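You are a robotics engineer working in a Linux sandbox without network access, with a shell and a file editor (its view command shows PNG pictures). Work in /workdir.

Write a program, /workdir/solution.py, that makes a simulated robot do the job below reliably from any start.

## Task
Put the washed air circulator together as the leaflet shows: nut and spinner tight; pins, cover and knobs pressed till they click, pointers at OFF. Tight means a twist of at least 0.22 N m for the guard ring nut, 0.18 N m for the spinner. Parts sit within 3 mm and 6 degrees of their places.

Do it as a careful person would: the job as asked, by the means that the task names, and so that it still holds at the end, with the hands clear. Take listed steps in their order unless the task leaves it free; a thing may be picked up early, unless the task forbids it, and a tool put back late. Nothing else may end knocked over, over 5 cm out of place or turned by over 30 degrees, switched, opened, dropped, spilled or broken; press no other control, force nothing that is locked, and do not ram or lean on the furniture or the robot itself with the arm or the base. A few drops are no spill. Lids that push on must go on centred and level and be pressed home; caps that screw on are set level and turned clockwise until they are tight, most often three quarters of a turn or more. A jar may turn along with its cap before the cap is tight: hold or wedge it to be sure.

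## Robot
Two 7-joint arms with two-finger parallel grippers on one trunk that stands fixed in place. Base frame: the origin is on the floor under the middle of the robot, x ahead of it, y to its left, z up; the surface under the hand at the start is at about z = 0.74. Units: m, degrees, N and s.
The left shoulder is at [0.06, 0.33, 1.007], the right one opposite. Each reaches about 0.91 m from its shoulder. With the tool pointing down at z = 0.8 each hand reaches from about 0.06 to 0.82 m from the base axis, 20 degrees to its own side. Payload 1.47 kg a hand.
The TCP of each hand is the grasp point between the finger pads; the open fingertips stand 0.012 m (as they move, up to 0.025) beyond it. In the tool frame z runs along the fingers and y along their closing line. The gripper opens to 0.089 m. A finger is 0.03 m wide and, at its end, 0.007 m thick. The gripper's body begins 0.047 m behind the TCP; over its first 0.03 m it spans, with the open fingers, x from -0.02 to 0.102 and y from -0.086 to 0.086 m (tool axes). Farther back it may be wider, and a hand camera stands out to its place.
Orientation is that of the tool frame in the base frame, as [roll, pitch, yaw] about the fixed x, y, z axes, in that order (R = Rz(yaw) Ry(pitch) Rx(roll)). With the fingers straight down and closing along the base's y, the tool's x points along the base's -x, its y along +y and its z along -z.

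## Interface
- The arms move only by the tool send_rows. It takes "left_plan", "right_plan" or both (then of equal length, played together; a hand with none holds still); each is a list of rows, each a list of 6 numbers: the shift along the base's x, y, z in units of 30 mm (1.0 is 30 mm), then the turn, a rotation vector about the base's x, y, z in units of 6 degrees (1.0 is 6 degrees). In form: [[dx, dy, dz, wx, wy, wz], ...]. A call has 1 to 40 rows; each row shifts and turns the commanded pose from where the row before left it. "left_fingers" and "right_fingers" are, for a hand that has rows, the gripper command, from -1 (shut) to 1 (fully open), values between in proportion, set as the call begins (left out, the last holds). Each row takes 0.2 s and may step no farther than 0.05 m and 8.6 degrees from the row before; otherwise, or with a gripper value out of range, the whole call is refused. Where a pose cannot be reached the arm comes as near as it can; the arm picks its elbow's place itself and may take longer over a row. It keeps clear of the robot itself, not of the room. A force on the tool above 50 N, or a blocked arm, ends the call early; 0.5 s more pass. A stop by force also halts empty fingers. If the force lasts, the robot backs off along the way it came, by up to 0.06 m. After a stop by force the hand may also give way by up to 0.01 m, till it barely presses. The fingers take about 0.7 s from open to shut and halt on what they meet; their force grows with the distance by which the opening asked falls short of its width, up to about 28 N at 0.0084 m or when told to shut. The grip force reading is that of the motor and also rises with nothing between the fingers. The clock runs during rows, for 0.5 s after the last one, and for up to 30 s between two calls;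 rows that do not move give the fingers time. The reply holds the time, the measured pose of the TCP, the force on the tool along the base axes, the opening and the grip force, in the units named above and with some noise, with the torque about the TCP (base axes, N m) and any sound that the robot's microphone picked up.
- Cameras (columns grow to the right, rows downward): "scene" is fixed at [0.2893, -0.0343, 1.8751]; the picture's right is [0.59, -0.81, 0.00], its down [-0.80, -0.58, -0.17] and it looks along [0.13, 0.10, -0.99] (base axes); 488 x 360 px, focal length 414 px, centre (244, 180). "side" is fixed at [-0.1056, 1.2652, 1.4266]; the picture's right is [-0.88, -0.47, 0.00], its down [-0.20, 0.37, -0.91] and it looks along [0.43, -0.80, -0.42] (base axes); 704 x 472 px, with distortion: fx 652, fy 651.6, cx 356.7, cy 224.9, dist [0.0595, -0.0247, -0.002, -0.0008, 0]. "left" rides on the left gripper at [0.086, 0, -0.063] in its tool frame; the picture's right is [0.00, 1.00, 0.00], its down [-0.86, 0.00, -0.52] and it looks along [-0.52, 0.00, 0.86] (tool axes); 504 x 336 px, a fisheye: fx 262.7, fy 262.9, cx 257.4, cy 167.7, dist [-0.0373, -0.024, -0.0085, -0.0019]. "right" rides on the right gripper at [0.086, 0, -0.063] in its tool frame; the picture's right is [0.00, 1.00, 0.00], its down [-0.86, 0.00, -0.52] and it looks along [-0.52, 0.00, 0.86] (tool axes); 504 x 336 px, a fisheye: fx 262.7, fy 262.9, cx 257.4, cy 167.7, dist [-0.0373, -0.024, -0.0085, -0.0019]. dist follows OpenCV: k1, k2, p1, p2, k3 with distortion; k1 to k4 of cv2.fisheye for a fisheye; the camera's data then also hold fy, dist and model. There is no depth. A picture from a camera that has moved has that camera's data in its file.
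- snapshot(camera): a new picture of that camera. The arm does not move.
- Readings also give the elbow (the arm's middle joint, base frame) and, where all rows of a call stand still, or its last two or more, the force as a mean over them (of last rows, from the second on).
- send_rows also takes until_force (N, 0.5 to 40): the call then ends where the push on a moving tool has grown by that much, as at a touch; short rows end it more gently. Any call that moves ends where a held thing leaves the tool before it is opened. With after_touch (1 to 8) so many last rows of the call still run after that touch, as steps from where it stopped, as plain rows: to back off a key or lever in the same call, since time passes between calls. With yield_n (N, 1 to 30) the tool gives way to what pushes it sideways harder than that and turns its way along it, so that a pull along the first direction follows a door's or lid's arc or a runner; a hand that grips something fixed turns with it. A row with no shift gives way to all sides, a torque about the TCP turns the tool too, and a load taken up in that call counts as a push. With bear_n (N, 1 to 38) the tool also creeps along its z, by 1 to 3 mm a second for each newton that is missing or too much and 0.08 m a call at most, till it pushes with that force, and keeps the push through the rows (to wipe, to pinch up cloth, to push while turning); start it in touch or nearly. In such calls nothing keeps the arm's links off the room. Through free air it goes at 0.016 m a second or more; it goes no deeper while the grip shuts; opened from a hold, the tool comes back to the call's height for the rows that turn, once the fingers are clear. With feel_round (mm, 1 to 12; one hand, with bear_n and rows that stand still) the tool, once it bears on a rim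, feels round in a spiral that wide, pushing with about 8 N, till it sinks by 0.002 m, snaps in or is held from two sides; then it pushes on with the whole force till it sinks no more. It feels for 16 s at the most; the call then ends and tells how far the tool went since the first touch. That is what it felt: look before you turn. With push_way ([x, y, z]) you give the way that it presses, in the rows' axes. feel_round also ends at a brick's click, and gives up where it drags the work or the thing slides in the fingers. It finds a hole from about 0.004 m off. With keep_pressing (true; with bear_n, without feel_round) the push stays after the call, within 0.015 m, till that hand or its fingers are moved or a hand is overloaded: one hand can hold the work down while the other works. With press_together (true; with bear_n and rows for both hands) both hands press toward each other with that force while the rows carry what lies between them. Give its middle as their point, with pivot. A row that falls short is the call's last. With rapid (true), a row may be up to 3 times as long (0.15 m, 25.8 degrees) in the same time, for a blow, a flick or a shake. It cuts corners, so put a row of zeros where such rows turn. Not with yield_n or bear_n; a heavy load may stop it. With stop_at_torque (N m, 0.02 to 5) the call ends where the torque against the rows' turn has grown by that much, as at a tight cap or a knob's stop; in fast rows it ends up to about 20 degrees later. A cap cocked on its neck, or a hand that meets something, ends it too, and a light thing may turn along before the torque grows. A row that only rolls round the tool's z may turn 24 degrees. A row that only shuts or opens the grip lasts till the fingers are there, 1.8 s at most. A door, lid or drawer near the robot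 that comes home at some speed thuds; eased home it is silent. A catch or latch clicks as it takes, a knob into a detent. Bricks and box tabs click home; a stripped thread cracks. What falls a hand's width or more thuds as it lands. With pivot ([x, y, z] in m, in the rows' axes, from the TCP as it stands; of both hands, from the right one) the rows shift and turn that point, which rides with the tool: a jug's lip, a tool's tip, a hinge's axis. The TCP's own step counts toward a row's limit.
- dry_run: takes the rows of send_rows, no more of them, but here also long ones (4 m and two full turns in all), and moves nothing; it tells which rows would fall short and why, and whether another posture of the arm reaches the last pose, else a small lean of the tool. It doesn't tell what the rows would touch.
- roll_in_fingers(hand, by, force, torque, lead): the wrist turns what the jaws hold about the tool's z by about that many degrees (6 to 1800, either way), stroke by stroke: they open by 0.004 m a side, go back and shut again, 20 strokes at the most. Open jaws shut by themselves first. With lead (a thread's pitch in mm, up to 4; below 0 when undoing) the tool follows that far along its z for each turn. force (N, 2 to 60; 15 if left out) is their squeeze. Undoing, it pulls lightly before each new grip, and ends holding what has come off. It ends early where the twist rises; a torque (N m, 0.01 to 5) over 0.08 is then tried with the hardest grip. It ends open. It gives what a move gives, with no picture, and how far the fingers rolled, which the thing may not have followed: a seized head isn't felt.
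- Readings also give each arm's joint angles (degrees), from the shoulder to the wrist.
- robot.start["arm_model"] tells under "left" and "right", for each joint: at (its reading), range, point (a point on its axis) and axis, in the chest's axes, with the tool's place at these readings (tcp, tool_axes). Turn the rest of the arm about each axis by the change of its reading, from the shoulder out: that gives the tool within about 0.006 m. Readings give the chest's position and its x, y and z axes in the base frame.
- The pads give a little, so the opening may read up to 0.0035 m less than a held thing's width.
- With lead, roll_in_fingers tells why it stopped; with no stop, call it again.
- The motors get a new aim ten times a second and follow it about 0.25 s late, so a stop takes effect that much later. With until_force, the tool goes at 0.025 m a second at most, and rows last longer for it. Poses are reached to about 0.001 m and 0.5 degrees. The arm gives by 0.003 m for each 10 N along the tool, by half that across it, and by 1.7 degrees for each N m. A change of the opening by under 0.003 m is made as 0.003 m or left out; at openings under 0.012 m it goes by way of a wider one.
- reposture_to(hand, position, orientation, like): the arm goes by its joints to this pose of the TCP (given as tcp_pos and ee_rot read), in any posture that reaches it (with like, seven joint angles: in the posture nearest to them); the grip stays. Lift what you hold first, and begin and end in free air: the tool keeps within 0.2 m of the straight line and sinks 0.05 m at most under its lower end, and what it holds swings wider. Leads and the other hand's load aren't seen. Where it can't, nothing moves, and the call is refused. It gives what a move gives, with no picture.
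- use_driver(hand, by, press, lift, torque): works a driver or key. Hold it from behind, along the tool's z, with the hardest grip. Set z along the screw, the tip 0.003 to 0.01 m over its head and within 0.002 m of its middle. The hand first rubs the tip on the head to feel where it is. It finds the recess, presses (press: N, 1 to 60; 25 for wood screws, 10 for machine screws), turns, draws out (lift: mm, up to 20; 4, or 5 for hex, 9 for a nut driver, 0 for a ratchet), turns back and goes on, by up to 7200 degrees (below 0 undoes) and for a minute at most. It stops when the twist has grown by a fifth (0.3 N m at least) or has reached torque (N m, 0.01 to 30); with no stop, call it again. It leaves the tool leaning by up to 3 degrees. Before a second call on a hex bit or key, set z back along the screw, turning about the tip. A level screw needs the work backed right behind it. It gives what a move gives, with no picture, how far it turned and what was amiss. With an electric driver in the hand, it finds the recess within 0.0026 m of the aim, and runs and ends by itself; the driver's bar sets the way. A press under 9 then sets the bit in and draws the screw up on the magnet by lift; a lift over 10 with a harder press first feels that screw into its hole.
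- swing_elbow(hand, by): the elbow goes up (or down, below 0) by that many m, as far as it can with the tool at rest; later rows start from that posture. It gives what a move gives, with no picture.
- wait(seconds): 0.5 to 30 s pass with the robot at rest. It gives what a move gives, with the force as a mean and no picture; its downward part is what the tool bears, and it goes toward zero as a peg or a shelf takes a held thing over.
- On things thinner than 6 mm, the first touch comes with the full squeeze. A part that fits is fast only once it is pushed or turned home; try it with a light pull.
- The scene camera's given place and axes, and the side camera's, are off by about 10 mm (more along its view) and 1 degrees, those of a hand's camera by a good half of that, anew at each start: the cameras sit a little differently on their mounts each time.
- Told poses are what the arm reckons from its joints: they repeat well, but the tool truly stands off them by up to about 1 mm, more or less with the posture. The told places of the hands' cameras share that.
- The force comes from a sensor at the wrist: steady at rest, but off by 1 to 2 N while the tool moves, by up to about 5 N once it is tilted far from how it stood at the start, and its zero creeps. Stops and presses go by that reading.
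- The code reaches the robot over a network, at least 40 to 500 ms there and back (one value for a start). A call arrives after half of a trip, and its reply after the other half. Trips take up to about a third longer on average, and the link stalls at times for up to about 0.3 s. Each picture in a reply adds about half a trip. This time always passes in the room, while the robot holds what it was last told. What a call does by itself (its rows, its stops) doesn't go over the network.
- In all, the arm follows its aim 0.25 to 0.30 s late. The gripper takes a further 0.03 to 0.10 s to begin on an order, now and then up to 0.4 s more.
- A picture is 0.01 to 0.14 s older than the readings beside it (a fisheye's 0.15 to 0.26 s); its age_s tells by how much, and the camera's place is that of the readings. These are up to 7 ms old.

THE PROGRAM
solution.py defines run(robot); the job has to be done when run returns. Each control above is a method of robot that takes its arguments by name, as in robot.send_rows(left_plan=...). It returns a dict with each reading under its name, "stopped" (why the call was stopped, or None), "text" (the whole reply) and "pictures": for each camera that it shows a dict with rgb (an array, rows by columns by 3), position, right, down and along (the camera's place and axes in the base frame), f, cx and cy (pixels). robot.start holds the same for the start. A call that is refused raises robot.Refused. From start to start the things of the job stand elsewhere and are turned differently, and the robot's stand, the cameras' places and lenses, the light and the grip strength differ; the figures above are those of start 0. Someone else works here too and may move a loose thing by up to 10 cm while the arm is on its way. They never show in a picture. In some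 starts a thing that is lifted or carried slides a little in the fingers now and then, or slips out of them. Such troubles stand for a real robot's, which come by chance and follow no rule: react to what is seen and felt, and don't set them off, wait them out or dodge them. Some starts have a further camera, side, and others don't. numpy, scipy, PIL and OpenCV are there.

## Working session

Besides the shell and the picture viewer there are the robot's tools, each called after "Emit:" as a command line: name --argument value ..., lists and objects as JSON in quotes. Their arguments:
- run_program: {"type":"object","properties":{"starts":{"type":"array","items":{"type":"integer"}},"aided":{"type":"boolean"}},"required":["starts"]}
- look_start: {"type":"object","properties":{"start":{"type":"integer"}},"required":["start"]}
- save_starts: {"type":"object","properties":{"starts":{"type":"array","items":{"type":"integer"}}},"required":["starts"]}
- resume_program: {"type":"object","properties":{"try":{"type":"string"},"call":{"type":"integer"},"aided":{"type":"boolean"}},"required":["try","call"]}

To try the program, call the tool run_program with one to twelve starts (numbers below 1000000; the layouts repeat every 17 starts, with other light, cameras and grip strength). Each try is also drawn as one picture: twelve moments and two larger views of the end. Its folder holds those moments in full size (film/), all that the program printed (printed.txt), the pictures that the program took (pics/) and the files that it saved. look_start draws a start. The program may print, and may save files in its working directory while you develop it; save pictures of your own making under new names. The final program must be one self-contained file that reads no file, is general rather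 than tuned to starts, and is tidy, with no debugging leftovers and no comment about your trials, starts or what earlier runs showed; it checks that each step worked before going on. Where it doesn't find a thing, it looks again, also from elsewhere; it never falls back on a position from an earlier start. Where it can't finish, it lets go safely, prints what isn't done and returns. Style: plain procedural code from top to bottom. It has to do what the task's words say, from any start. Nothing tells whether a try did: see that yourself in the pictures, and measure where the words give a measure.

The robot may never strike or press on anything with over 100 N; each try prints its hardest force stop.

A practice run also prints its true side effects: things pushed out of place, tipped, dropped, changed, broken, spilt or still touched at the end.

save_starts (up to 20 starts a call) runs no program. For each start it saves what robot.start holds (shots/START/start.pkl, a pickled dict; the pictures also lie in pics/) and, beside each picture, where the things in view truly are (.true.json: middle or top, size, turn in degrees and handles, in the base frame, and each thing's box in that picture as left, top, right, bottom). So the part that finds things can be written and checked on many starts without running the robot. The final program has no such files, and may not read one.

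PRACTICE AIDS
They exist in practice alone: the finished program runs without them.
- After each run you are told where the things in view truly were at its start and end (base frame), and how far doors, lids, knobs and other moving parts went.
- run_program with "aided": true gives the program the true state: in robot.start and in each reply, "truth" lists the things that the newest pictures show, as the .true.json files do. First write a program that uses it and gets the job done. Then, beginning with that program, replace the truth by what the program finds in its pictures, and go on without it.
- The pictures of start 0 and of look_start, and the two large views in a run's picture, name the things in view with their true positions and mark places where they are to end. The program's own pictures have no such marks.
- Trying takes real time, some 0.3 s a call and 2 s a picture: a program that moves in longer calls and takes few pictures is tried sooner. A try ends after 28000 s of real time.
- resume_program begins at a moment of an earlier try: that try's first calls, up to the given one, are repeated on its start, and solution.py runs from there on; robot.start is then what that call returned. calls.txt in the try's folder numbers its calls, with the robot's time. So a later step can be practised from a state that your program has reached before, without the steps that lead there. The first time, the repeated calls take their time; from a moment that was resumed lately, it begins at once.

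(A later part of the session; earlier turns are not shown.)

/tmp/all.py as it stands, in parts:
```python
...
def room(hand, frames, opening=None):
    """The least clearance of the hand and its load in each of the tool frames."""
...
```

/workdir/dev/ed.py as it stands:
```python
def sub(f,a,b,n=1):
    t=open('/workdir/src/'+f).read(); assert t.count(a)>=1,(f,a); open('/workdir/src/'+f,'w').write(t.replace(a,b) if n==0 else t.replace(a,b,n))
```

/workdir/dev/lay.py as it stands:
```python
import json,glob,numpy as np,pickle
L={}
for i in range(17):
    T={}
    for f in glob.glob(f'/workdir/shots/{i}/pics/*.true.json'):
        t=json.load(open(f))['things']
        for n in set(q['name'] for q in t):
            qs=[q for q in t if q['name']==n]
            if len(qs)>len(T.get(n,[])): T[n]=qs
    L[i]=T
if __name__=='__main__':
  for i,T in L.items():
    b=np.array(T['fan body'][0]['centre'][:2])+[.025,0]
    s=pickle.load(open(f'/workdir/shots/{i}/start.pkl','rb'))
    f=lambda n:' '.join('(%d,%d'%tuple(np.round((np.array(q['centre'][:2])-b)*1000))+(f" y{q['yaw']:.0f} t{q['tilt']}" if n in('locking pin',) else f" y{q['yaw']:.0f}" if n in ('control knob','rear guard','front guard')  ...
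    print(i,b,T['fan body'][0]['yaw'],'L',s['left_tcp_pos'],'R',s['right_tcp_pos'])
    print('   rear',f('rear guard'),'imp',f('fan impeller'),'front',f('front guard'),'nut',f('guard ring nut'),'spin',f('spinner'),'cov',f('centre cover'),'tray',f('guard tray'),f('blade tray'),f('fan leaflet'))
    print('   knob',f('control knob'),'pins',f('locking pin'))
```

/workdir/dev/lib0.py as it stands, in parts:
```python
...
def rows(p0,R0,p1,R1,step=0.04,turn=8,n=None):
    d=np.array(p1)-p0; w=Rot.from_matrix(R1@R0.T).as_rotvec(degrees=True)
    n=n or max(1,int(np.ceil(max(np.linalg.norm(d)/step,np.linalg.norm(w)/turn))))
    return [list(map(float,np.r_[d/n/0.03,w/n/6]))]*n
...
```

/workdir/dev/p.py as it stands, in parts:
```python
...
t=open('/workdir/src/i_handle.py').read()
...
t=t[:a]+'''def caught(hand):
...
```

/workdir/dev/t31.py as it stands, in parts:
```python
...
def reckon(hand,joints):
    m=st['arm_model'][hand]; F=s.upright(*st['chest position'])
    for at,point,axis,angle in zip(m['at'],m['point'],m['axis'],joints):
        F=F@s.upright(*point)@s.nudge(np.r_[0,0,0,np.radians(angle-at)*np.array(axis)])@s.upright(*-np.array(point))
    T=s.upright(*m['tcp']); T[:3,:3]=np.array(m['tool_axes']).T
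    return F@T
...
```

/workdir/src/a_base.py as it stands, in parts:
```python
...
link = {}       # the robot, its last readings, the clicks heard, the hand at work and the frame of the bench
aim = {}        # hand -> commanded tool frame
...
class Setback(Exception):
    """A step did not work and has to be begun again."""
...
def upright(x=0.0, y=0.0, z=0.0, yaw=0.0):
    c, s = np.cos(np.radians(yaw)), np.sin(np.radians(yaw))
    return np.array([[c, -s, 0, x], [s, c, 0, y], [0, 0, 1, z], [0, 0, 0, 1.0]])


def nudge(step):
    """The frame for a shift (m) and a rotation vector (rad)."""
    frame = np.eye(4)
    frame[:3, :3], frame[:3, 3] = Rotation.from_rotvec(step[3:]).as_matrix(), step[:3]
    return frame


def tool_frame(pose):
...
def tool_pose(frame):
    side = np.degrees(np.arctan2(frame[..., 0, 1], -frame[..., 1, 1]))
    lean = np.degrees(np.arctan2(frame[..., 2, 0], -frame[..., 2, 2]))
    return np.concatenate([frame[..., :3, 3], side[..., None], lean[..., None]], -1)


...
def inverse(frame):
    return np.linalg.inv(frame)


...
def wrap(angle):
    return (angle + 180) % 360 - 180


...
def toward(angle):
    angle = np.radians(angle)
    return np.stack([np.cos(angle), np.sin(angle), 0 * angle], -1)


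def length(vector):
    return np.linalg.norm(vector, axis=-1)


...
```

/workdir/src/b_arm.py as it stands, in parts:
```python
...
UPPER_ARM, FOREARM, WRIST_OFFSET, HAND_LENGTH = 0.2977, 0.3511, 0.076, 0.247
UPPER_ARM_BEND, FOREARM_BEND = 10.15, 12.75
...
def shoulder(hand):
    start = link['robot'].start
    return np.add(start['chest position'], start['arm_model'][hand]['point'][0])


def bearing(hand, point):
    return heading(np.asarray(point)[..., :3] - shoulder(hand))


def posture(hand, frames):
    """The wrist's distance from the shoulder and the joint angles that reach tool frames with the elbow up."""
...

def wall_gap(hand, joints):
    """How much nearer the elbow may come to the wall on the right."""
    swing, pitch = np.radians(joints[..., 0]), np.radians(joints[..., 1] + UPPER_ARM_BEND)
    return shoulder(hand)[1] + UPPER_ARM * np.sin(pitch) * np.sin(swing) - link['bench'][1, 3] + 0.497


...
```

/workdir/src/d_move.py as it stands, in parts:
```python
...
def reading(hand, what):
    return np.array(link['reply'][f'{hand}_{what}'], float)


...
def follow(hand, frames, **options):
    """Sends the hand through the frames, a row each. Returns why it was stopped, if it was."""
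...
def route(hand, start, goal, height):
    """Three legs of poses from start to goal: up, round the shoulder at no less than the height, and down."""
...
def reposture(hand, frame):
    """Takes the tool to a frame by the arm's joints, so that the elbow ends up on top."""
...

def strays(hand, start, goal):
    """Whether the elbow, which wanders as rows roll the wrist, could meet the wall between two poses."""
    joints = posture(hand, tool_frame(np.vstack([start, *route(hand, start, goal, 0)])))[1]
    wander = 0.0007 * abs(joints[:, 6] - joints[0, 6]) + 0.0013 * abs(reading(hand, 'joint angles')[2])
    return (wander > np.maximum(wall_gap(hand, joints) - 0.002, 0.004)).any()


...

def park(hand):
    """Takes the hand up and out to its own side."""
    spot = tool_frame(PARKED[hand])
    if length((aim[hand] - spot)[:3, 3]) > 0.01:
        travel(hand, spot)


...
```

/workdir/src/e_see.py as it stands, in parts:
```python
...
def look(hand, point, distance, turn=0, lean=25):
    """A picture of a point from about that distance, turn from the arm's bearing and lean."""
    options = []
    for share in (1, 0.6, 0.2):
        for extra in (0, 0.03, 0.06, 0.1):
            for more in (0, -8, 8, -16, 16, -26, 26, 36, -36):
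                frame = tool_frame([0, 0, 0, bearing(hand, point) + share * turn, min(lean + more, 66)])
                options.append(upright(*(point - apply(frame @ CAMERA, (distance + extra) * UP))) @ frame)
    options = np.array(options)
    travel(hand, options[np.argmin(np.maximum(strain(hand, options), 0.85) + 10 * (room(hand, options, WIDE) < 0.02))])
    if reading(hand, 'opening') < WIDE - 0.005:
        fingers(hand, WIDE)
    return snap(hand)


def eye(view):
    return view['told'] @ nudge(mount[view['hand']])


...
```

View /workdir/start0/pics/000_scene.png

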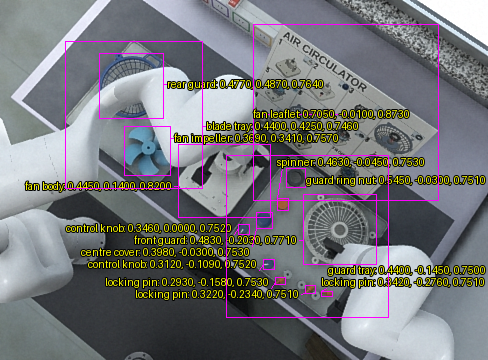

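```bash
cd /workdir; for S in 0 1 7 9 10 15; do echo == $S; grep -B1 " \. repo" runs/023_start$S/log.txt | awk '/ \. repo/{ if (match($0,/ o 0\.0[0-4][0-9]*/)) {print prev; print $0}} {prev=$0}' | cut -c1-170 | head -12; done; grep -n "blocked" runs/023_start7/log.txt | head
```

```text
== 0
 140.2 #72     . send l 3  (0.4472 0.1739 0.9794 s-70 l29) F [-0.1, -0.3, -0.3] Tz 0.03 o 0.04 q3 -0 q7 -79 ey 0.342  
 143.8 #73     . repo l 0  (0.3130 -0.1083 0.9790 s-13 l-0) F [0.3, 0.2, -0.2] Tz 0.0 o 0.04 q3 -1 q7 47 ey 0.256  
 250.2 #134     . send r 1 {'right_fingers': -0.09909909909909909} (0.4063 0.1355 0.9165 s5 l37) F [-0.42, -0.59, 1.38] Tz 0.09 o 0.0396 q3 -3 q7 94 ey -0.224  
 254.2 #135     . repo r 0  (0.3464 -0.0007 0.8606 s91 l8) F [-0.2, 0.2, 0.4] Tz 0.01 o 0.0396 q3 5 q7 -51 ey -0.294  
 293.9 #163   . send r 3  (0.3648 0.0959 0.8898 s105 l8) F [-0.2, -0.1, 0.3] Tz 0.01 o 0.0345 q3 6 q7 -57 ey -0.245  
 296.2 #164   . repo r 0  (0.3355 0.0534 0.8898 s54 l40) F [0.1, -1.0, 0.7] Tz 0.08 o 0.0345 q3 -0 q7 2 ey -0.303  
 353.0 #196     . send l 2  (0.4244 0.1267 0.9657 s20 l29) F [0.1, -0.1, -0.4] Tz 0.01 o 0.022 q3 2 q7 81 ey 0.358  
 356.5 #197     . repo l 0  (0.4295 0.4130 0.9664 s-30 l0) F [0.0, -0.3, 0.0] Tz 0.0 o 0.022 q3 -0 q7 -43 ey 0.322  
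 406.6 #229   . send l 4  (0.4265 0.0655 1.0060 s-30 l0) F [-0.3, -0.4, -0.2] Tz 0.0 o 0.016 q3 26 q7 4 ey 0.305  
 409.5 #230   . repo l 0  (0.4412 0.1907 1.0065 s-71 l37) F [-0.6, -0.3, -0.2] Tz 0.07 o 0.016 q3 -1 q7 -89 ey 0.340  
 775.3 #397     . send l 1  (0.4690 0.1404 0.9550 s-91 l-0) F [-0.1, -0.2, -0.2] Tz 0.01 o 0.046 q3 5 q7 -66 ey 0.313  
 778.3 #398     . repo l 0  (0.3799 0.4996 1.0002 s25 l5) F [-0.2, -0.1, -0.1] Tz 0.02 o 0.046 q3 -0 q7 -3 ey 0.291  
== 1
 124.3 #72     . send l 2  (0.5959 0.1246 0.9656 s-69 l29) F [-0.2, -0.1, -0.4] Tz 0.0 o 0.0403 q3 2 q7 -76 ey 0.307  
 126.1 #73     . repo l 0  (0.4372 0.0072 0.9648 s-75 l0) F [0.0, -0.5, -0.5] Tz 0.0 o 0.0403 q3 3 q7 -34 ey 0.280  
 170.6 #108   . send l 3  (0.5152 0.1356 0.8880 s-75 l-0) F [-0.1, 0.4, -0.2] Tz 0.0 o 0.0344 q3 -2 q7 -53 ey 0.288  
 172.9 #109   . repo l 0  (0.4681 0.1537 0.8886 s-23 l40) F [-0.1, 0.3, -0.5] Tz -0.03 o 0.0344 q3 -4 q7 -1 ey 0.328  
 229.0 #144     . send r 1 {'right_fingers': -0.09909909909909909} (0.6028 0.0363 0.9166 s82 l37) F [-0.13, 0.07, 0.21] Tz -0.02 o 0.0403 q3 3 q7 -88 ey -0.254  
 232.8 #145     . repo r 0  (0.4758 -0.1441 0.8293 s-29 l0) F [0.2, -0.1, 0.7] Tz 0.0 o 0.0403 q3 -0 q7 53 ey -0.289  
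 269.4 #173   . send r 3  (0.5153 0.0454 0.8889 s-29 l0) F [0.0, -0.1, 0.6] Tz 0.0 o 0.0353 q3 4 q7 70 ey -0.220  
 271.9 #174   . repo r 0  (0.4745 0.0137 0.8880 s40 l40) F [-0.1, 1.6, -0.3] Tz -0.12 o 0.0353 q3 -1 q7 2 ey -0.274  
 323.6 #207     . send l 1 {'left_fingers': -0.5045045045045046} (0.5954 0.1242 0.9232 s-69 l29) F [-0.13, 0.22, -0.29] Tz 0.0 o 0.0217 q3 1 q7 -80 ey 0.302  
 325.6 #208     . repo l 0  (0.5644 0.3613 0.8561 s-30 l-0) F [0.1, 0.4, -0.4] Tz 0.01 o 0.0217 q3 0 q7 -33 ey 0.338  
 371.8 #241   . send l 4  (0.5771 0.0144 1.0053 s-30 l0) F [0.3, -0.3, -0.2] Tz 0.0 o 0.0161 q3 12 q7 5 ey 0.251  
 374.6 #242   . repo l 0  (0.5904 0.1396 1.0053 s-69 l37) F [0.1, 0.3, -0.4] Tz -0.01 o 0.0161 q3 2 q7 -84 ey 0.318  
== 7
 112.0 #71     . send r 1 {'right_fingers': -0.09909909909909909} (0.5963 0.0379 0.9172 s83 l37) F [-0.31, -0.27, -1.14] Tz -0.02 o 0.0403 q3 4 q7 -88 ey -0.256  
 114.7 #72     . repo r 0  (0.4597 -0.0594 0.8813 s35 l8) F [-0.2, -0.1, -0.4] Tz 0.01 o 0.0403 q3 -2 q7 -1 ey -0.289  
 152.1 #102   . send r 3  (0.5094 0.1378 0.8949 s105 l8) F [0.4, 0.1, -0.5] Tz 0.01 o 0.0346 q3 16 q7 -59 ey -0.203  
 154.3 #103   . repo r 0  (0.4742 0.1010 0.8958 s46 l40) F [-0.3, -0.2, -1.4] Tz 0.02 o 0.0346 q3 1 q7 -1 ey -0.240  
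 209.9 #138     . send r 1 {'right_fingers': -0.09909909909909909} (0.5974 0.0380 0.9170 s83 l37) F [-0.22, -0.31, -1.43] Tz 0.0 o 0.0403 q3 3 q7 -87 ey -0.255  
 211.7 #139     . repo r 0  (0.4686 -0.1419 0.8290 s74 l0) F [0.0, -0.2, -0.6] Tz 0.0 o 0.0403 q3 0 q7 -50 ey -0.291  
 244.2 #167   . send r 3  (0.5086 0.0469 0.8871 s73 l-0) F [0.2, -0.2, -0.7] Tz 0.0 o 0.0336 q3 6 q7 -32 ey -0.223  
 246.4 #168   . repo r 0  (0.4693 0.0151 0.8876 s40 l40) F [-0.1, -0.1, -1.2] Tz 0.03 o 0.0336 q3 2 q7 -2 ey -0.275  
 289.7 #198     . send l 2  (0.5694 0.0782 0.9566 s21 l29) F [-0.1, -0.2, -0.2] Tz 0.02 o 0.0224 q3 0 q7 77 ey 0.278  
 293.0 #199     . repo l 0  (0.5621 0.3769 0.9559 s-45 l0) F [0.3, -0.2, -0.1] Tz 0.01 o 0.0224 q3 0 q7 -51 ey 0.338  
 333.9 #231   . send l 3  (0.5520 0.0300 0.9877 s-46 l0) F [0.7, -0.1, -0.2] Tz 0.01 o 0.016 q3 15 q7 -11 ey 0.267  
 336.7 #232   . repo l 0  (0.5528 0.0722 0.9866 s22 l37) F [0.3, 0.1, -0.3] Tz 0.01 o 0.016 q3 4 q7 87 ey 0.287  
== 9
 106.2 #66     . send r 1 {'right_fingers': -0.09909909909909909} (0.6980 0.0391 0.9174 s78 l37) F [-0.04, -0.11, 0.34] Tz 0.01 o 0.04 q3 1 q7 -78 ey -0.239  
 108.3 #67     . repo r 0  (0.5760 -0.0790 0.8419 s34 l16) F [0.3, -0.3, 0.2] Tz 0.0 o 0.04 q3 -0 q7 -13 ey -0.265  
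 198.1 #132     . send r 1 {'right_fingers': -0.09909909909909909} (0.6977 0.0380 0.9159 s78 l37) F [0.13, -0.22, 0.33] Tz 0.02 o 0.0396 q3 2 q7 -78 ey -0.240  
 200.0 #133     . repo r 0  (0.5760 -0.1443 0.8315 s47 l8) F [0.7, 0.3, 0.5] Tz 0.01 o 0.0396 q3 0 q7 -33 ey -0.281  
 231.3 #160   . send r 3  (0.6144 0.0463 0.8820 s45 l8) F [-0.1, 0.0, 0.1] Tz -0.01 o 0.0344 q3 3 q7 -11 ey -0.211  
 233.3 #161   . repo r 0  (0.5721 0.0171 0.8825 s34 l40) F [-0.2, -0.3, 0.1] Tz 0.02 o 0.0344 q3 0 q7 -1 ey -0.247  
 279.2 #193     . send l 2  (0.6607 0.0680 0.9667 s24 l37) F [0.0, 0.2, -0.3] Tz -0.01 o 0.0216 q3 -0 q7 82 ey 0.246  
 281.0 #194     . repo l 0  (0.6621 0.4979 0.9654 s45 l-0) F [-0.3, -0.2, -0.2] Tz 0.0 o 0.0216 q3 -0 q7 29 ey 0.383  
 322.1 #226   . send l 3  (0.6593 0.1517 0.9861 s45 l0) F [-0.3, 0.1, -0.7] Tz 0.01 o 0.016 q3 4 q7 63 ey 0.279  
 325.7 #227   . repo l 0  (0.6872 0.1390 0.9864 s-65 l37) F [-0.2, 0.2, -0.2] Tz 0.03 o 0.016 q3 2 q7 -80 ey 0.308  
 724.2 #429     . send l 1  (0.7219 0.0896 0.9475 s-15 l16) F [0.0, 0.3, 0.0] Tz 0.0 o 0.0456 q3 7 q7 9 ey 0.265  
 727.1 #430     . repo l 0  (0.3806 0.4997 1.0000 s25 l5) F [0.1, 0.1, 0.1] Tz 0.01 o 0.0456 q3 -1 q7 -3 ey 0.293  
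== 10
 132.4 #72     . send l 3  (0.5445 0.1741 0.9788 s-66 l29) F [0.3, 0.1, -0.7] Tz -0.03 o 0.04 q3 -0 q7 -78 ey 0.324  
 136.2 #73     . repo l 0  (0.4262 -0.0300 0.9790 s21 l-0) F [0.2, 0.0, 0.0] Tz 0.0 o 0.04 q3 2 q7 66 ey 0.267  
 247.4 #143     . send r 1 {'right_fingers': -0.09909909909909909} (0.5063 0.1422 0.9168 s-2 l37) F [-0.46, -0.56, -0.72] Tz 0.05 o 0.0403 q3 -1 q7 88 ey -0.190  
 250.1 #144     . repo r 0  (0.4380 -0.1162 0.8794 s20 l-0) F [0.2, -0.2, -0.2] Tz -0.01 o 0.0403 q3 2 q7 10 ey -0.304  
 290.9 #173   . send r 3  (0.4636 0.0963 0.8878 s75 l-0) F [0.6, -0.2, 0.1] Tz 0.01 o 0.0337 q3 13 q7 -24 ey -0.216  
 293.3 #174   . repo r 0  (0.4298 0.0592 0.8877 s46 l40) F [-0.4, -0.3, -1.1] Tz -0.01 o 0.0337 q3 -1 q7 -1 ey -0.266  
 348.6 #207     . send l 2  (0.5256 0.1245 0.9558 s24 l29) F [0.3, -1.1, 0.8] Tz 0.08 o 0.0215 q3 9 q7 80 ey 0.306  
 353.1 #208     . repo l 0  (0.5127 0.4266 0.9554 s-45 l-0) F [0.3, -0.5, -0.6] Tz 0.0 o 0.0215 q3 -14 q7 -56 ey 0.341  
 400.6 #239   . send l 3  (0.5095 0.0799 0.9869 s-45 l-1) F [0.2, -0.3, -0.1] Tz 0.0 o 0.0159 q3 8 q7 -15 ey 0.289  
 403.7 #240   . repo l 0  (0.5114 0.1195 0.9871 s24 l37) F [0.5, -1.5, 1.1] Tz 0.15 o 0.0159 q3 2 q7 89 ey 0.318  
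 707.1 #381     . send l 1 {'left_fingers': 0.12612612612612617} (0.5114 0.1197 0.9865 s24 l37) F [0.24, -1.78, 1.02] Tz 0.14 o 0.0496 q3 3 q7 89 ey 0.317  
 710.7 #382     . repo l 0  (0.4665 0.3413 0.9804 s-30 l0) F [0.4, -0.5, -0.1] Tz -0.02 o 0.0496 q3 -2 q7 -31 ey 0.332  
== 15
 116.0 #69     . send r 1  (0.6091 0.0996 0.9196 s-10 l37) F [0.2, 0.2, 0.0] Tz -0.02 o 0.0403 q3 -1 q7 84 ey -0.182  
 118.6 #70     . repo r 0  (0.5477 -0.0848 0.9198 s30 l-0) F [-0.1, 0.4, 0.0] Tz 0.0 o 0.0403 q3 1 q7 -3 ey -0.271  
 158.9 #101   . send r 3  (0.5664 0.1358 0.9073 s-61 l0) F [0.1, 0.2, 0.0] Tz -0.01 o 0.0353 q3 -11 q7 100 ey -0.142  
 161.7 #102   . repo r 0  (0.5281 0.1014 0.9068 s43 l40) F [0.4, 0.3, -0.3] Tz 0.01 o 0.0353 q3 1 q7 2 ey -0.233  
 182.2 #115     . send l 2  (0.6402 0.1380 0.9425 s-67 l37) F [-0.1, -0.5, -0.1] Tz -0.01 o 0.0403 q3 0 q7 -89 ey 0.306  
 185.6 #116     . repo l 0  (0.5650 0.1342 0.9429 s20 l-0) F [-0.1, -0.6, 0.1] Tz 0.0 o 0.0403 q3 0 q7 41 ey 0.284  
 218.7 #143   . send l 3  (0.5655 0.1344 0.8877 s16 l-0) F [-0.1, -0.3, 0.2] Tz 0.0 o 0.0335 q3 1 q7 38 ey 0.280  
 221.0 #144   . repo l 0  (0.5178 0.1523 0.8877 s-21 l40) F [0.2, -0.4, 0.0] Tz 0.0 o 0.0335 q3 5 q7 0 ey 0.311  
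 275.0 #177     . send r 1  (0.6063 0.0991 0.9193 s-10 l37) F [-0.1, 0.2, 0.2] Tz -0.02 o 0.04 q3 -1 q7 83 ey -0.183  
 276.8 #178     . repo r 0  (0.5520 -0.1436 0.9193 s-44 l0) F [0.1, -0.4, 0.1] Tz -0.01 o 0.04 q3 2 q7 65 ey -0.290  
 315.7 #206   . send r 3  (0.5655 0.0460 0.8881 s74 l0) F [0.1, 0.2, -0.1] Tz 0.0 o 0.0335 q3 22 q7 -29 ey -0.235  
 318.1 #207   . repo r 0  (0.5245 0.0154 0.8883 s37 l40) F [0.4, 0.0, -0.2] Tz 0.05 o 0.0335 q3 1 q7 1 ey -0.261  
1045:1384.8 #848    . send l 2  (0.6709 0.0001 0.9274 s-30 l18) F [0.1, 1.7, 2.3] Tz -0.09 o 0.0 q3 1 q7 -2 ey 0.235 stopped in row 2 (left hand): the arm was blocked; the commanded pose is now the measured one {'heard': 'snap'}
1046:1384.8 #848    ! press Setback('the left hand was stopped: stopped in row 2 (left hand): the arm was blocked; the commanded pose is now the measured one')
1047:1384.8 #848   ! fit_pin Setback('the left hand was stopped: stopped in row 2 (left hand): the arm was blocked; the commanded pose is now the measured one')
1072:1411.4 #870    . send l 2  (0.6654 0.0033 0.9262 s-30 l18) F [0.1, 1.7, 2.7] Tz -0.09 o 0.0 q3 1 q7 -2 ey 0.237 stopped in row 2 (left hand): the arm was blocked; the commanded pose is now the measured one 
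1073:1411.4 #870    ! press Setback('the left hand was stopped: stopped in row 2 (left hand): the arm was blocked; the commanded pose is now the measured one')
1074:1411.4 #870   ! fit_pin Setback('the left hand was stopped: stopped in row 2 (left hand): the arm was blocked; the commanded pose is now the measured one')
1099:1437.6 #892    . send l 2  (0.6671 0.0021 0.9265 s-30 l18) F [0.7, 1.8, 1.2] Tz -0.11 o 0.0 q3 2 q7 -2 ey 0.237 stopped in row 2 (left hand): the arm was blocked; the commanded pose is now the measured one 
1100:1437.6 #892    ! press Setback('the left hand was stopped: stopped in row 2 (left hand): the arm was blocked; the commanded pose is now the measured one')
1101:1437.6 #892   ! fit_pin Setback('the left hand was stopped: stopped in row 2 (left hand): the arm was blocked; the commanded pose is now the measured one')
```

```bash
cd /workdir; n=$(grep -n "blocked" runs/023_start7/log.txt | head -1 | cut -d: -f1); sed -n "$((n-24)),$((n+6))p" runs/023_start7/log.txt | cut -c1-260; cd dev; python - <<'E'
from lay import L
for S in range(17):
    print(S,[(t['tilt'],round(t['centre'][2],3)) for ts in L[S].values() for t in ts if t['name']=='locking pin'])
E
```

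```text
1355.2 #824   > press pin 2
1357.7 #825    . repo r 0  (0.5000 -0.3103 0.9996 s3 l5) F [-0.2, 0.6, -0.8] Tz 0.01 o 0.0218 q3 -3 q7 -0 ey -0.333  
1358.8 #826    . send r 2  (0.4999 -0.3100 1.0008 s3 l5) F [-0.2, 0.5, -0.8] Tz 0.01 o 0.0218 q3 -2 q7 0 ey -0.332  
1360.5 #827    . send l 1 {'left_fingers': -1.0} (0.3804 0.4998 1.0002 s25 l5) F [1.7, 1.21, -1.06] Tz -0.01 o 0.0 q3 -1 q7 -3 ey 0.293  
1361.5 #828    . send l 1  (0.3803 0.4998 1.0012 s25 l5) F [1.7, 1.1, -1.0] Tz -0.01 o 0.0 q3 -1 q7 -3 ey 0.293  
1363.7 #829    . repo l 0  (0.6673 0.0014 1.0004 s-30 l16) F [2.0, 0.8, -1.1] Tz -0.07 o 0.0 q3 0 q7 -2 ey 0.236  
1365.1 #830    . send l 4  (0.6672 0.0026 0.9511 s-30 l16) F [1.6, 1.5, -1.1] Tz -0.09 o 0.0 q3 0 q7 -2 ey 0.235  
1366.6 #831    . send l 4 {'until_force': 6} (0.6666 0.0021 0.9400 s-30 l16) F [1.79, 1.15, -0.77] Tz -0.07 o 0.0 q3 1 q7 -2 ey 0.235  
1367.7 #832    . send l 2  (0.6670 0.0031 0.9365 s-30 l16) F [1.9, 1.1, -0.8] Tz -0.08 o 0.0 q3 1 q7 -2 ey 0.235  
1368.7 #833    . send l 2  (0.6670 0.0016 0.9336 s-30 l16) F [1.9, 1.2, -0.7] Tz -0.09 o 0.0 q3 1 q7 -2 ey 0.234  
1369.7 #834    . send l 2  (0.6681 0.0020 0.9308 s-30 l16) F [2.1, 1.2, -0.4] Tz -0.09 o 0.0 q3 1 q7 -2 ey 0.234  
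1370.8 #835    . send l 2  (0.6675 0.0021 0.9306 s-30 l16) F [2.9, 1.0, 2.1] Tz -0.09 o 0.0 q3 1 q7 -2 ey 0.234  
1371.8 #836    . send l 2  (0.6682 0.0016 0.9307 s-30 l16) F [1.2, 1.6, 5.4] Tz -0.09 o 0.0 q3 1 q7 -2 ey 0.234  
1372.9 #837    . send l 2  (0.6682 0.0016 0.9306 s-30 l17) F [2.0, 0.8, 8.2] Tz -0.08 o 0.0 q3 1 q7 -2 ey 0.234  
1373.9 #838    . send l 2  (0.6685 0.0015 0.9305 s-30 l17) F [1.2, 1.2, 11.2] Tz -0.09 o 0.0 q3 1 q7 -2 ey 0.234  
1374.9 #839    . send l 2  (0.6690 0.0008 0.9302 s-30 l17) F [1.4, 1.4, 14.3] Tz -0.07 o 0.0 q3 1 q7 -2 ey 0.234  
1376.0 #840    . send l 2  (0.6694 0.0004 0.9300 s-30 l17) F [1.8, 1.2, 16.9] Tz -0.1 o 0.0 q3 1 q7 -2 ey 0.234  
1377.0 #841    . send l 2  (0.6700 0.0001 0.9300 s-30 l17) F [2.1, 0.8, 19.4] Tz -0.09 o 0.0 q3 1 q7 -2 ey 0.234  
1378.1 #842    . send l 2  (0.6704 -0.0001 0.9298 s-30 l18) F [2.7, 0.4, 21.2] Tz -0.1 o 0.0 q3 1 q7 -2 ey 0.234  
1379.1 #843    . send l 2  (0.6715 -0.0010 0.9295 s-30 l18) F [2.8, 0.2, 23.9] Tz -0.09 o 0.0 q3 1 q7 -2 ey 0.234  
1380.2 #844    . send l 2  (0.6720 -0.0013 0.9292 s-30 l18) F [-0.6, 2.3, 27.9] Tz -0.11 o 0.0 q3 1 q7 -2 ey 0.234  
1381.2 #845    . send l 2  (0.6719 -0.0012 0.9291 s-30 l18) F [1.8, 1.2, 30.3] Tz -0.1 o 0.0 q3 1 q7 -2 ey 0.234  
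1382.2 #846    . send l 2  (0.6719 -0.0014 0.9290 s-30 l18) F [0.3, 2.2, 33.6] Tz -0.13 o 0.0 q3 1 q7 -2 ey 0.234  
1383.3 #847    . send l 2  (0.6712 -0.0010 0.9274 s-30 l18) F [-1.1, 2.6, 34.4] Tz -0.13 o 0.0 q3 1 q7 -2 ey 0.234  
1384.8 #848    . send l 2  (0.6709 0.0001 0.9274 s-30 l18) F [0.1, 1.7, 2.3] Tz -0.09 o 0.0 q3 1 q7 -2 ey 0.235 stopped in row 2 (left hand): the arm was blocked; the commanded pose is now the measured one {'heard': 'snap'}
1384.8 #848    ! press Setback('the left hand was stopped: stopped in row 2 (left hand): the arm was blocked; the commanded pose is now the measured one')
1384.8 #848   ! fit_pin Setback('the left hand was stopped: stopped in row 2 (left hand): the arm was blocked; the commanded pose is now the measured one')
1384.8 #848  > recover
1386.2 #849   . send l 1 {'left_fingers': -0.8648648648648649} (0.6718 -0.0010 0.9270 s-30 l19) F [1.67, 1.27, -0.36] Tz -0.08 o 0.0061 q3 1 q7 -2 ey 0.235  
1388.0 #850   . send l 6  (0.6717 -0.0008 0.9569 s-30 l19) F [1.9, 1.0, -0.8] Tz -0.1 o 0.0061 q3 1 q7 -2 ey 0.238  
1388.0 #850  > fit_pin pin 2
0 [(103, 0.753), (91, 0.751), (91, 0.751)]
1 [(0, 0.76), (91, 0.751), (91, 0.751)]
2 [(91, 0.751), (91, 0.751), (91, 0.751)]
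3 [(91, 0.751), (0, 0.76), (91, 0.751)]
4 [(91, 0.751), (91, 0.751), (116, 0.752)]
5 [(91, 0.751), (91, 0.751), (91, 0.751)]
6 [(91, 0.751), (91, 0.751), (91, 0.747)]
7 [(91, 0.751), (91, 0.751), (91, 0.751)]
8 [(105, 0.754), (91, 0.751), (91, 0.751)]
9 [(0, 0.76), (91, 0.751), (91, 0.747)]
10 [(91, 0.751), (91, 0.751), (91, 0.747)]
11 [(91, 0.751), (91, 0.751), (91, 0.751)]
12 [(0, 0.76), (91, 0.751), (91, 0.747)]
13 [(0, 0.76), (91, 0.751), (91, 0.751)]
14 [(91, 0.751), (91, 0.751), (91, 0.751)]
15 [(0, 0.76), (105, 0.754), (91, 0.751)]
16 [(91, 0.751), (0, 0.76), (91, 0.747)]
```

```bash
cd /workdir; cp -r src src_old23; cd dev; cat > p.py <<'E'
from ed import sub
sub('a_base.py','''    frame = np.eye(4)
    frame[:3, :3], frame[:3, 3] = Rotation.from_rotvec(step[3:]).as_matrix(), step[:3]
''','''    frame = np.eye(4)
    frame[:3, :3], frame[:3, 3] = Rotation.from_rotvec(step[3:]).as_matrix(), step[:3]
''')
sub('b_arm.py','''def wall_gap(hand, joints):
    """How much nearer the elbow may come to the wall on the right."""
    swing, pitch = np.radians(joints[..., 0]), np.radians(joints[..., 1] + UPPER_ARM_BEND)
    return shoulder(hand)[1] + UPPER_ARM * np.sin(pitch) * np.sin(swing) - link['bench'][1, 3] + 0.497
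''','''def reckon(hand, joints):
    """The tool frames that rows of joint angles give."""
    start = link['robot'].start
    model, frames = start['arm_model'][hand], upright(*start['chest position'])
    for at, point, axis, angles in zip(model['at'], model['point'], model['axis'], joints.T):
        turn = np.array([nudge(np.r_[point, np.radians(angle - at) * np.array(axis)]) for angle in angles])
        frames = frames @ turn @ inverse(upright(*point))
    return frames @ np.vstack([np.c_[np.transpose(model['tool_axes']), model['tcp']], [0, 0, 0, 1]])


def wall_gap(hand, joints):
    """How much nearer the elbow may come to the wall on the right."""
    swing, pitch, twist = np.radians(np.moveaxis(joints[..., :3], -1, 0))
    straight, bent = UPPER_ARM * toward(UPPER_ARM_BEND)[:2]
    out = straight * np.sin(pitch) + bent * np.cos(twist) * np.cos(pitch)
    return shoulder(hand)[1] + out * np.sin(swing) + bent * np.sin(twist) * np.cos(swing) - link['bench'][1, 3] + 0.497
''')
t=open('/workdir/src/d_move.py').read()
a,b=t.index('def strays'),t.index('def park')
t=t[:a]+'''def short_cut(hand, frame, least):
    """Whether the joints can run straight to a tool frame, with that much room round the hand and the elbow off the wall."""
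    now, then = reading(hand, 'joint angles'), posture(hand, frame)[1]
    joints = np.linspace(now, then, int(abs(then - now).max() / 5) + 3)
    gaps, frames = wall_gap(hand, joints), reckon(hand, joints)
    return (gaps.min() > min(gaps[0], gaps[-1], 0) - 0.002 and frames[:, 2, 3].min() > frames[[0, -1], 2, 3].min() - 0.04
            and room(hand, frames).min() > least)


def swing_over(hand, frames, least):
    """Takes the tool along frames by the joints, as the elbow wanders off in rows. Returns why it was stopped, if it was."""
    stop = None
    while len(frames) and not stop:
        count = next((count for count in range(len(frames), 1, -1) if short_cut(hand, frames[count - 1], least)), 1)
        try:
            stop = reposture(hand, frames[count - 1])
        except link['robot'].Refused:
            stop = follow(hand, frames[:count])
        frames = frames[count:]
    return stop


def travel(hand, goal):
    """Takes the hand and its load to a tool frame, about as low as clears everything on the way."""
    start, end = tool_pose(aim[hand]), tool_pose(goal)
    stretch = length((end - start)[:3]) / 0.05 + abs(wrap(end[3] - start[3])) / 30 + abs(end[4] - start[4]) / 10
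    least = max(min(0.025, *(room(hand, np.array([aim[hand], goal])) - 0.002)), 0.02 * min(stretch, 1))
    for height in np.arange(min(start[2], end[2]), 1.12, 0.01):
        up, across, down = (tool_frame(leg) for leg in route(hand, start, end, height))
        if room(hand, across).min() >= least + 0.008 * (stretch > 1):
            break
    if stretch > 1 or abs(reading(hand, 'joint angles')[2]) > 20:
        stop = (height > start[2] and follow(hand, up)) or swing_over(hand, across, least - 0.004) or follow(hand, [*down, down[-1]])
    else:
        stop = follow(hand, [*up, up[-1], *across, across[-1], *down, down[-1]])
    if stop:
        raise Setback(f'the {hand} arm was stopped on its way: {stop}')


'''+t[b:]
open('/workdir/src/d_move.py','w').write(t)
sub('e_see.py','''            for more in (0, -8, 8, -16, 16, -26, 26, 36, -36):
                frame = tool_frame([0, 0, 0, bearing(hand, point) + share * turn, min(lean + more, 66)])''','''            for more in (0, -8, 8, -16, 16, -26, 26, -36, 36, -50):
                frame = tool_frame([0, 0, 0, bearing(hand, point) + share * turn, np.clip(lean + more, -25, 66)])''')
E
python p.py; grep -n "repo" ../runs/023_start0/log.txt | head -5; grep -c "Refused" ../runs/023_start*/log.txt;  grep -c "Setback: .*refus" ../runs/023_start*/printed.txt; cat t24.py | head -60
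```

```text
2:   6.4 #1   . repo r 0  (0.4998 -0.3096 1.0004 s3 l5) F [-0.1, -0.1, 0.3] Tz 0.01 o 0.0888 q3 2 q7 -1 ey -0.328  
4:   9.5 #3   . repo l 0  (0.4082 0.1244 0.9305 s-151 l-5) F [-0.1, -0.1, 0.0] Tz 0.0 o 0.0888 q3 1 q7 -115 ey 0.333  
7:  14.7 #7   . repo l 0  (0.4466 0.1730 0.9903 s-90 l25) F [-0.4, 0.3, 0.0] Tz 0.02 o 0.0888 q3 -0 q7 -93 ey 0.335  
10:  21.2 #11   . repo l 0  (0.4136 0.1616 0.9428 s-25 l29) F [-0.2, 0.2, -0.3] Tz 0.0 o 0.0888 q3 -0 q7 0 ey 0.376  
13:  29.1 #16   . repo l 0  (0.4260 0.1290 0.9353 s40 l25) F [0.0, 0.0, 0.1] Tz 0.0 o 0.0888 q3 3 q7 98 ey 0.329  
../runs/023_start0/log.txt:0
../runs/023_start1/log.txt:0
../runs/023_start10/log.txt:0
../runs/023_start15/log.txt:0
../runs/023_start7/log.txt:0
../runs/023_start9/log.txt:0
../runs/023_start0/printed.txt:0
../runs/023_start1/printed.txt:0
../runs/023_start10/printed.txt:0
../runs/023_start15/printed.txt:0
../runs/023_start7/printed.txt:0
../runs/023_start9/printed.txt:0
from t9 import *
for S in map(int,sys.argv[1:]):
    setup(S); s.fixed.add('body'); out=[]
    for n,seats in (('knob 1',s.upright(*s.STEMS[0],0.028)[None]),('knob 2',s.upright(*s.STEMS[1],0.028)[None]),('rear guard',s.upright(z=0.1)[None]),('nut',s.all_round(s.upright(z=.11))),('impeller',s.all_round(s.upright(z=.124))),('spinner',s.all_round(s.upright(z=.157))),('front guard',s.upright(z=.136)[None]),('cover',s.all_round(s.upright(z=.184)))):
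        k=s.kind(n); c,h,g,seat=s.choose(n,s.upright_grips(k),s.where['body']@seats)
        if not h: out.append(n+' NONE'); continue
        A,B=s.where[n]@g,seat@g; w,gap,_=s.GRIPS[k]
        out.append('%s %s%.1f'%(n[:4],h[0],c))
        if c>2.5: out[-1]+=' [%s st %.2f %.2f cr %s]'%(pp(A),s.strain(h,A),s.strain(h,B),s.crowding(np.array([A,B]),w,gap,[n]))
        s.where[n]=seat; s.fixed.add(n)
    print(S,' | '.join(out))
```

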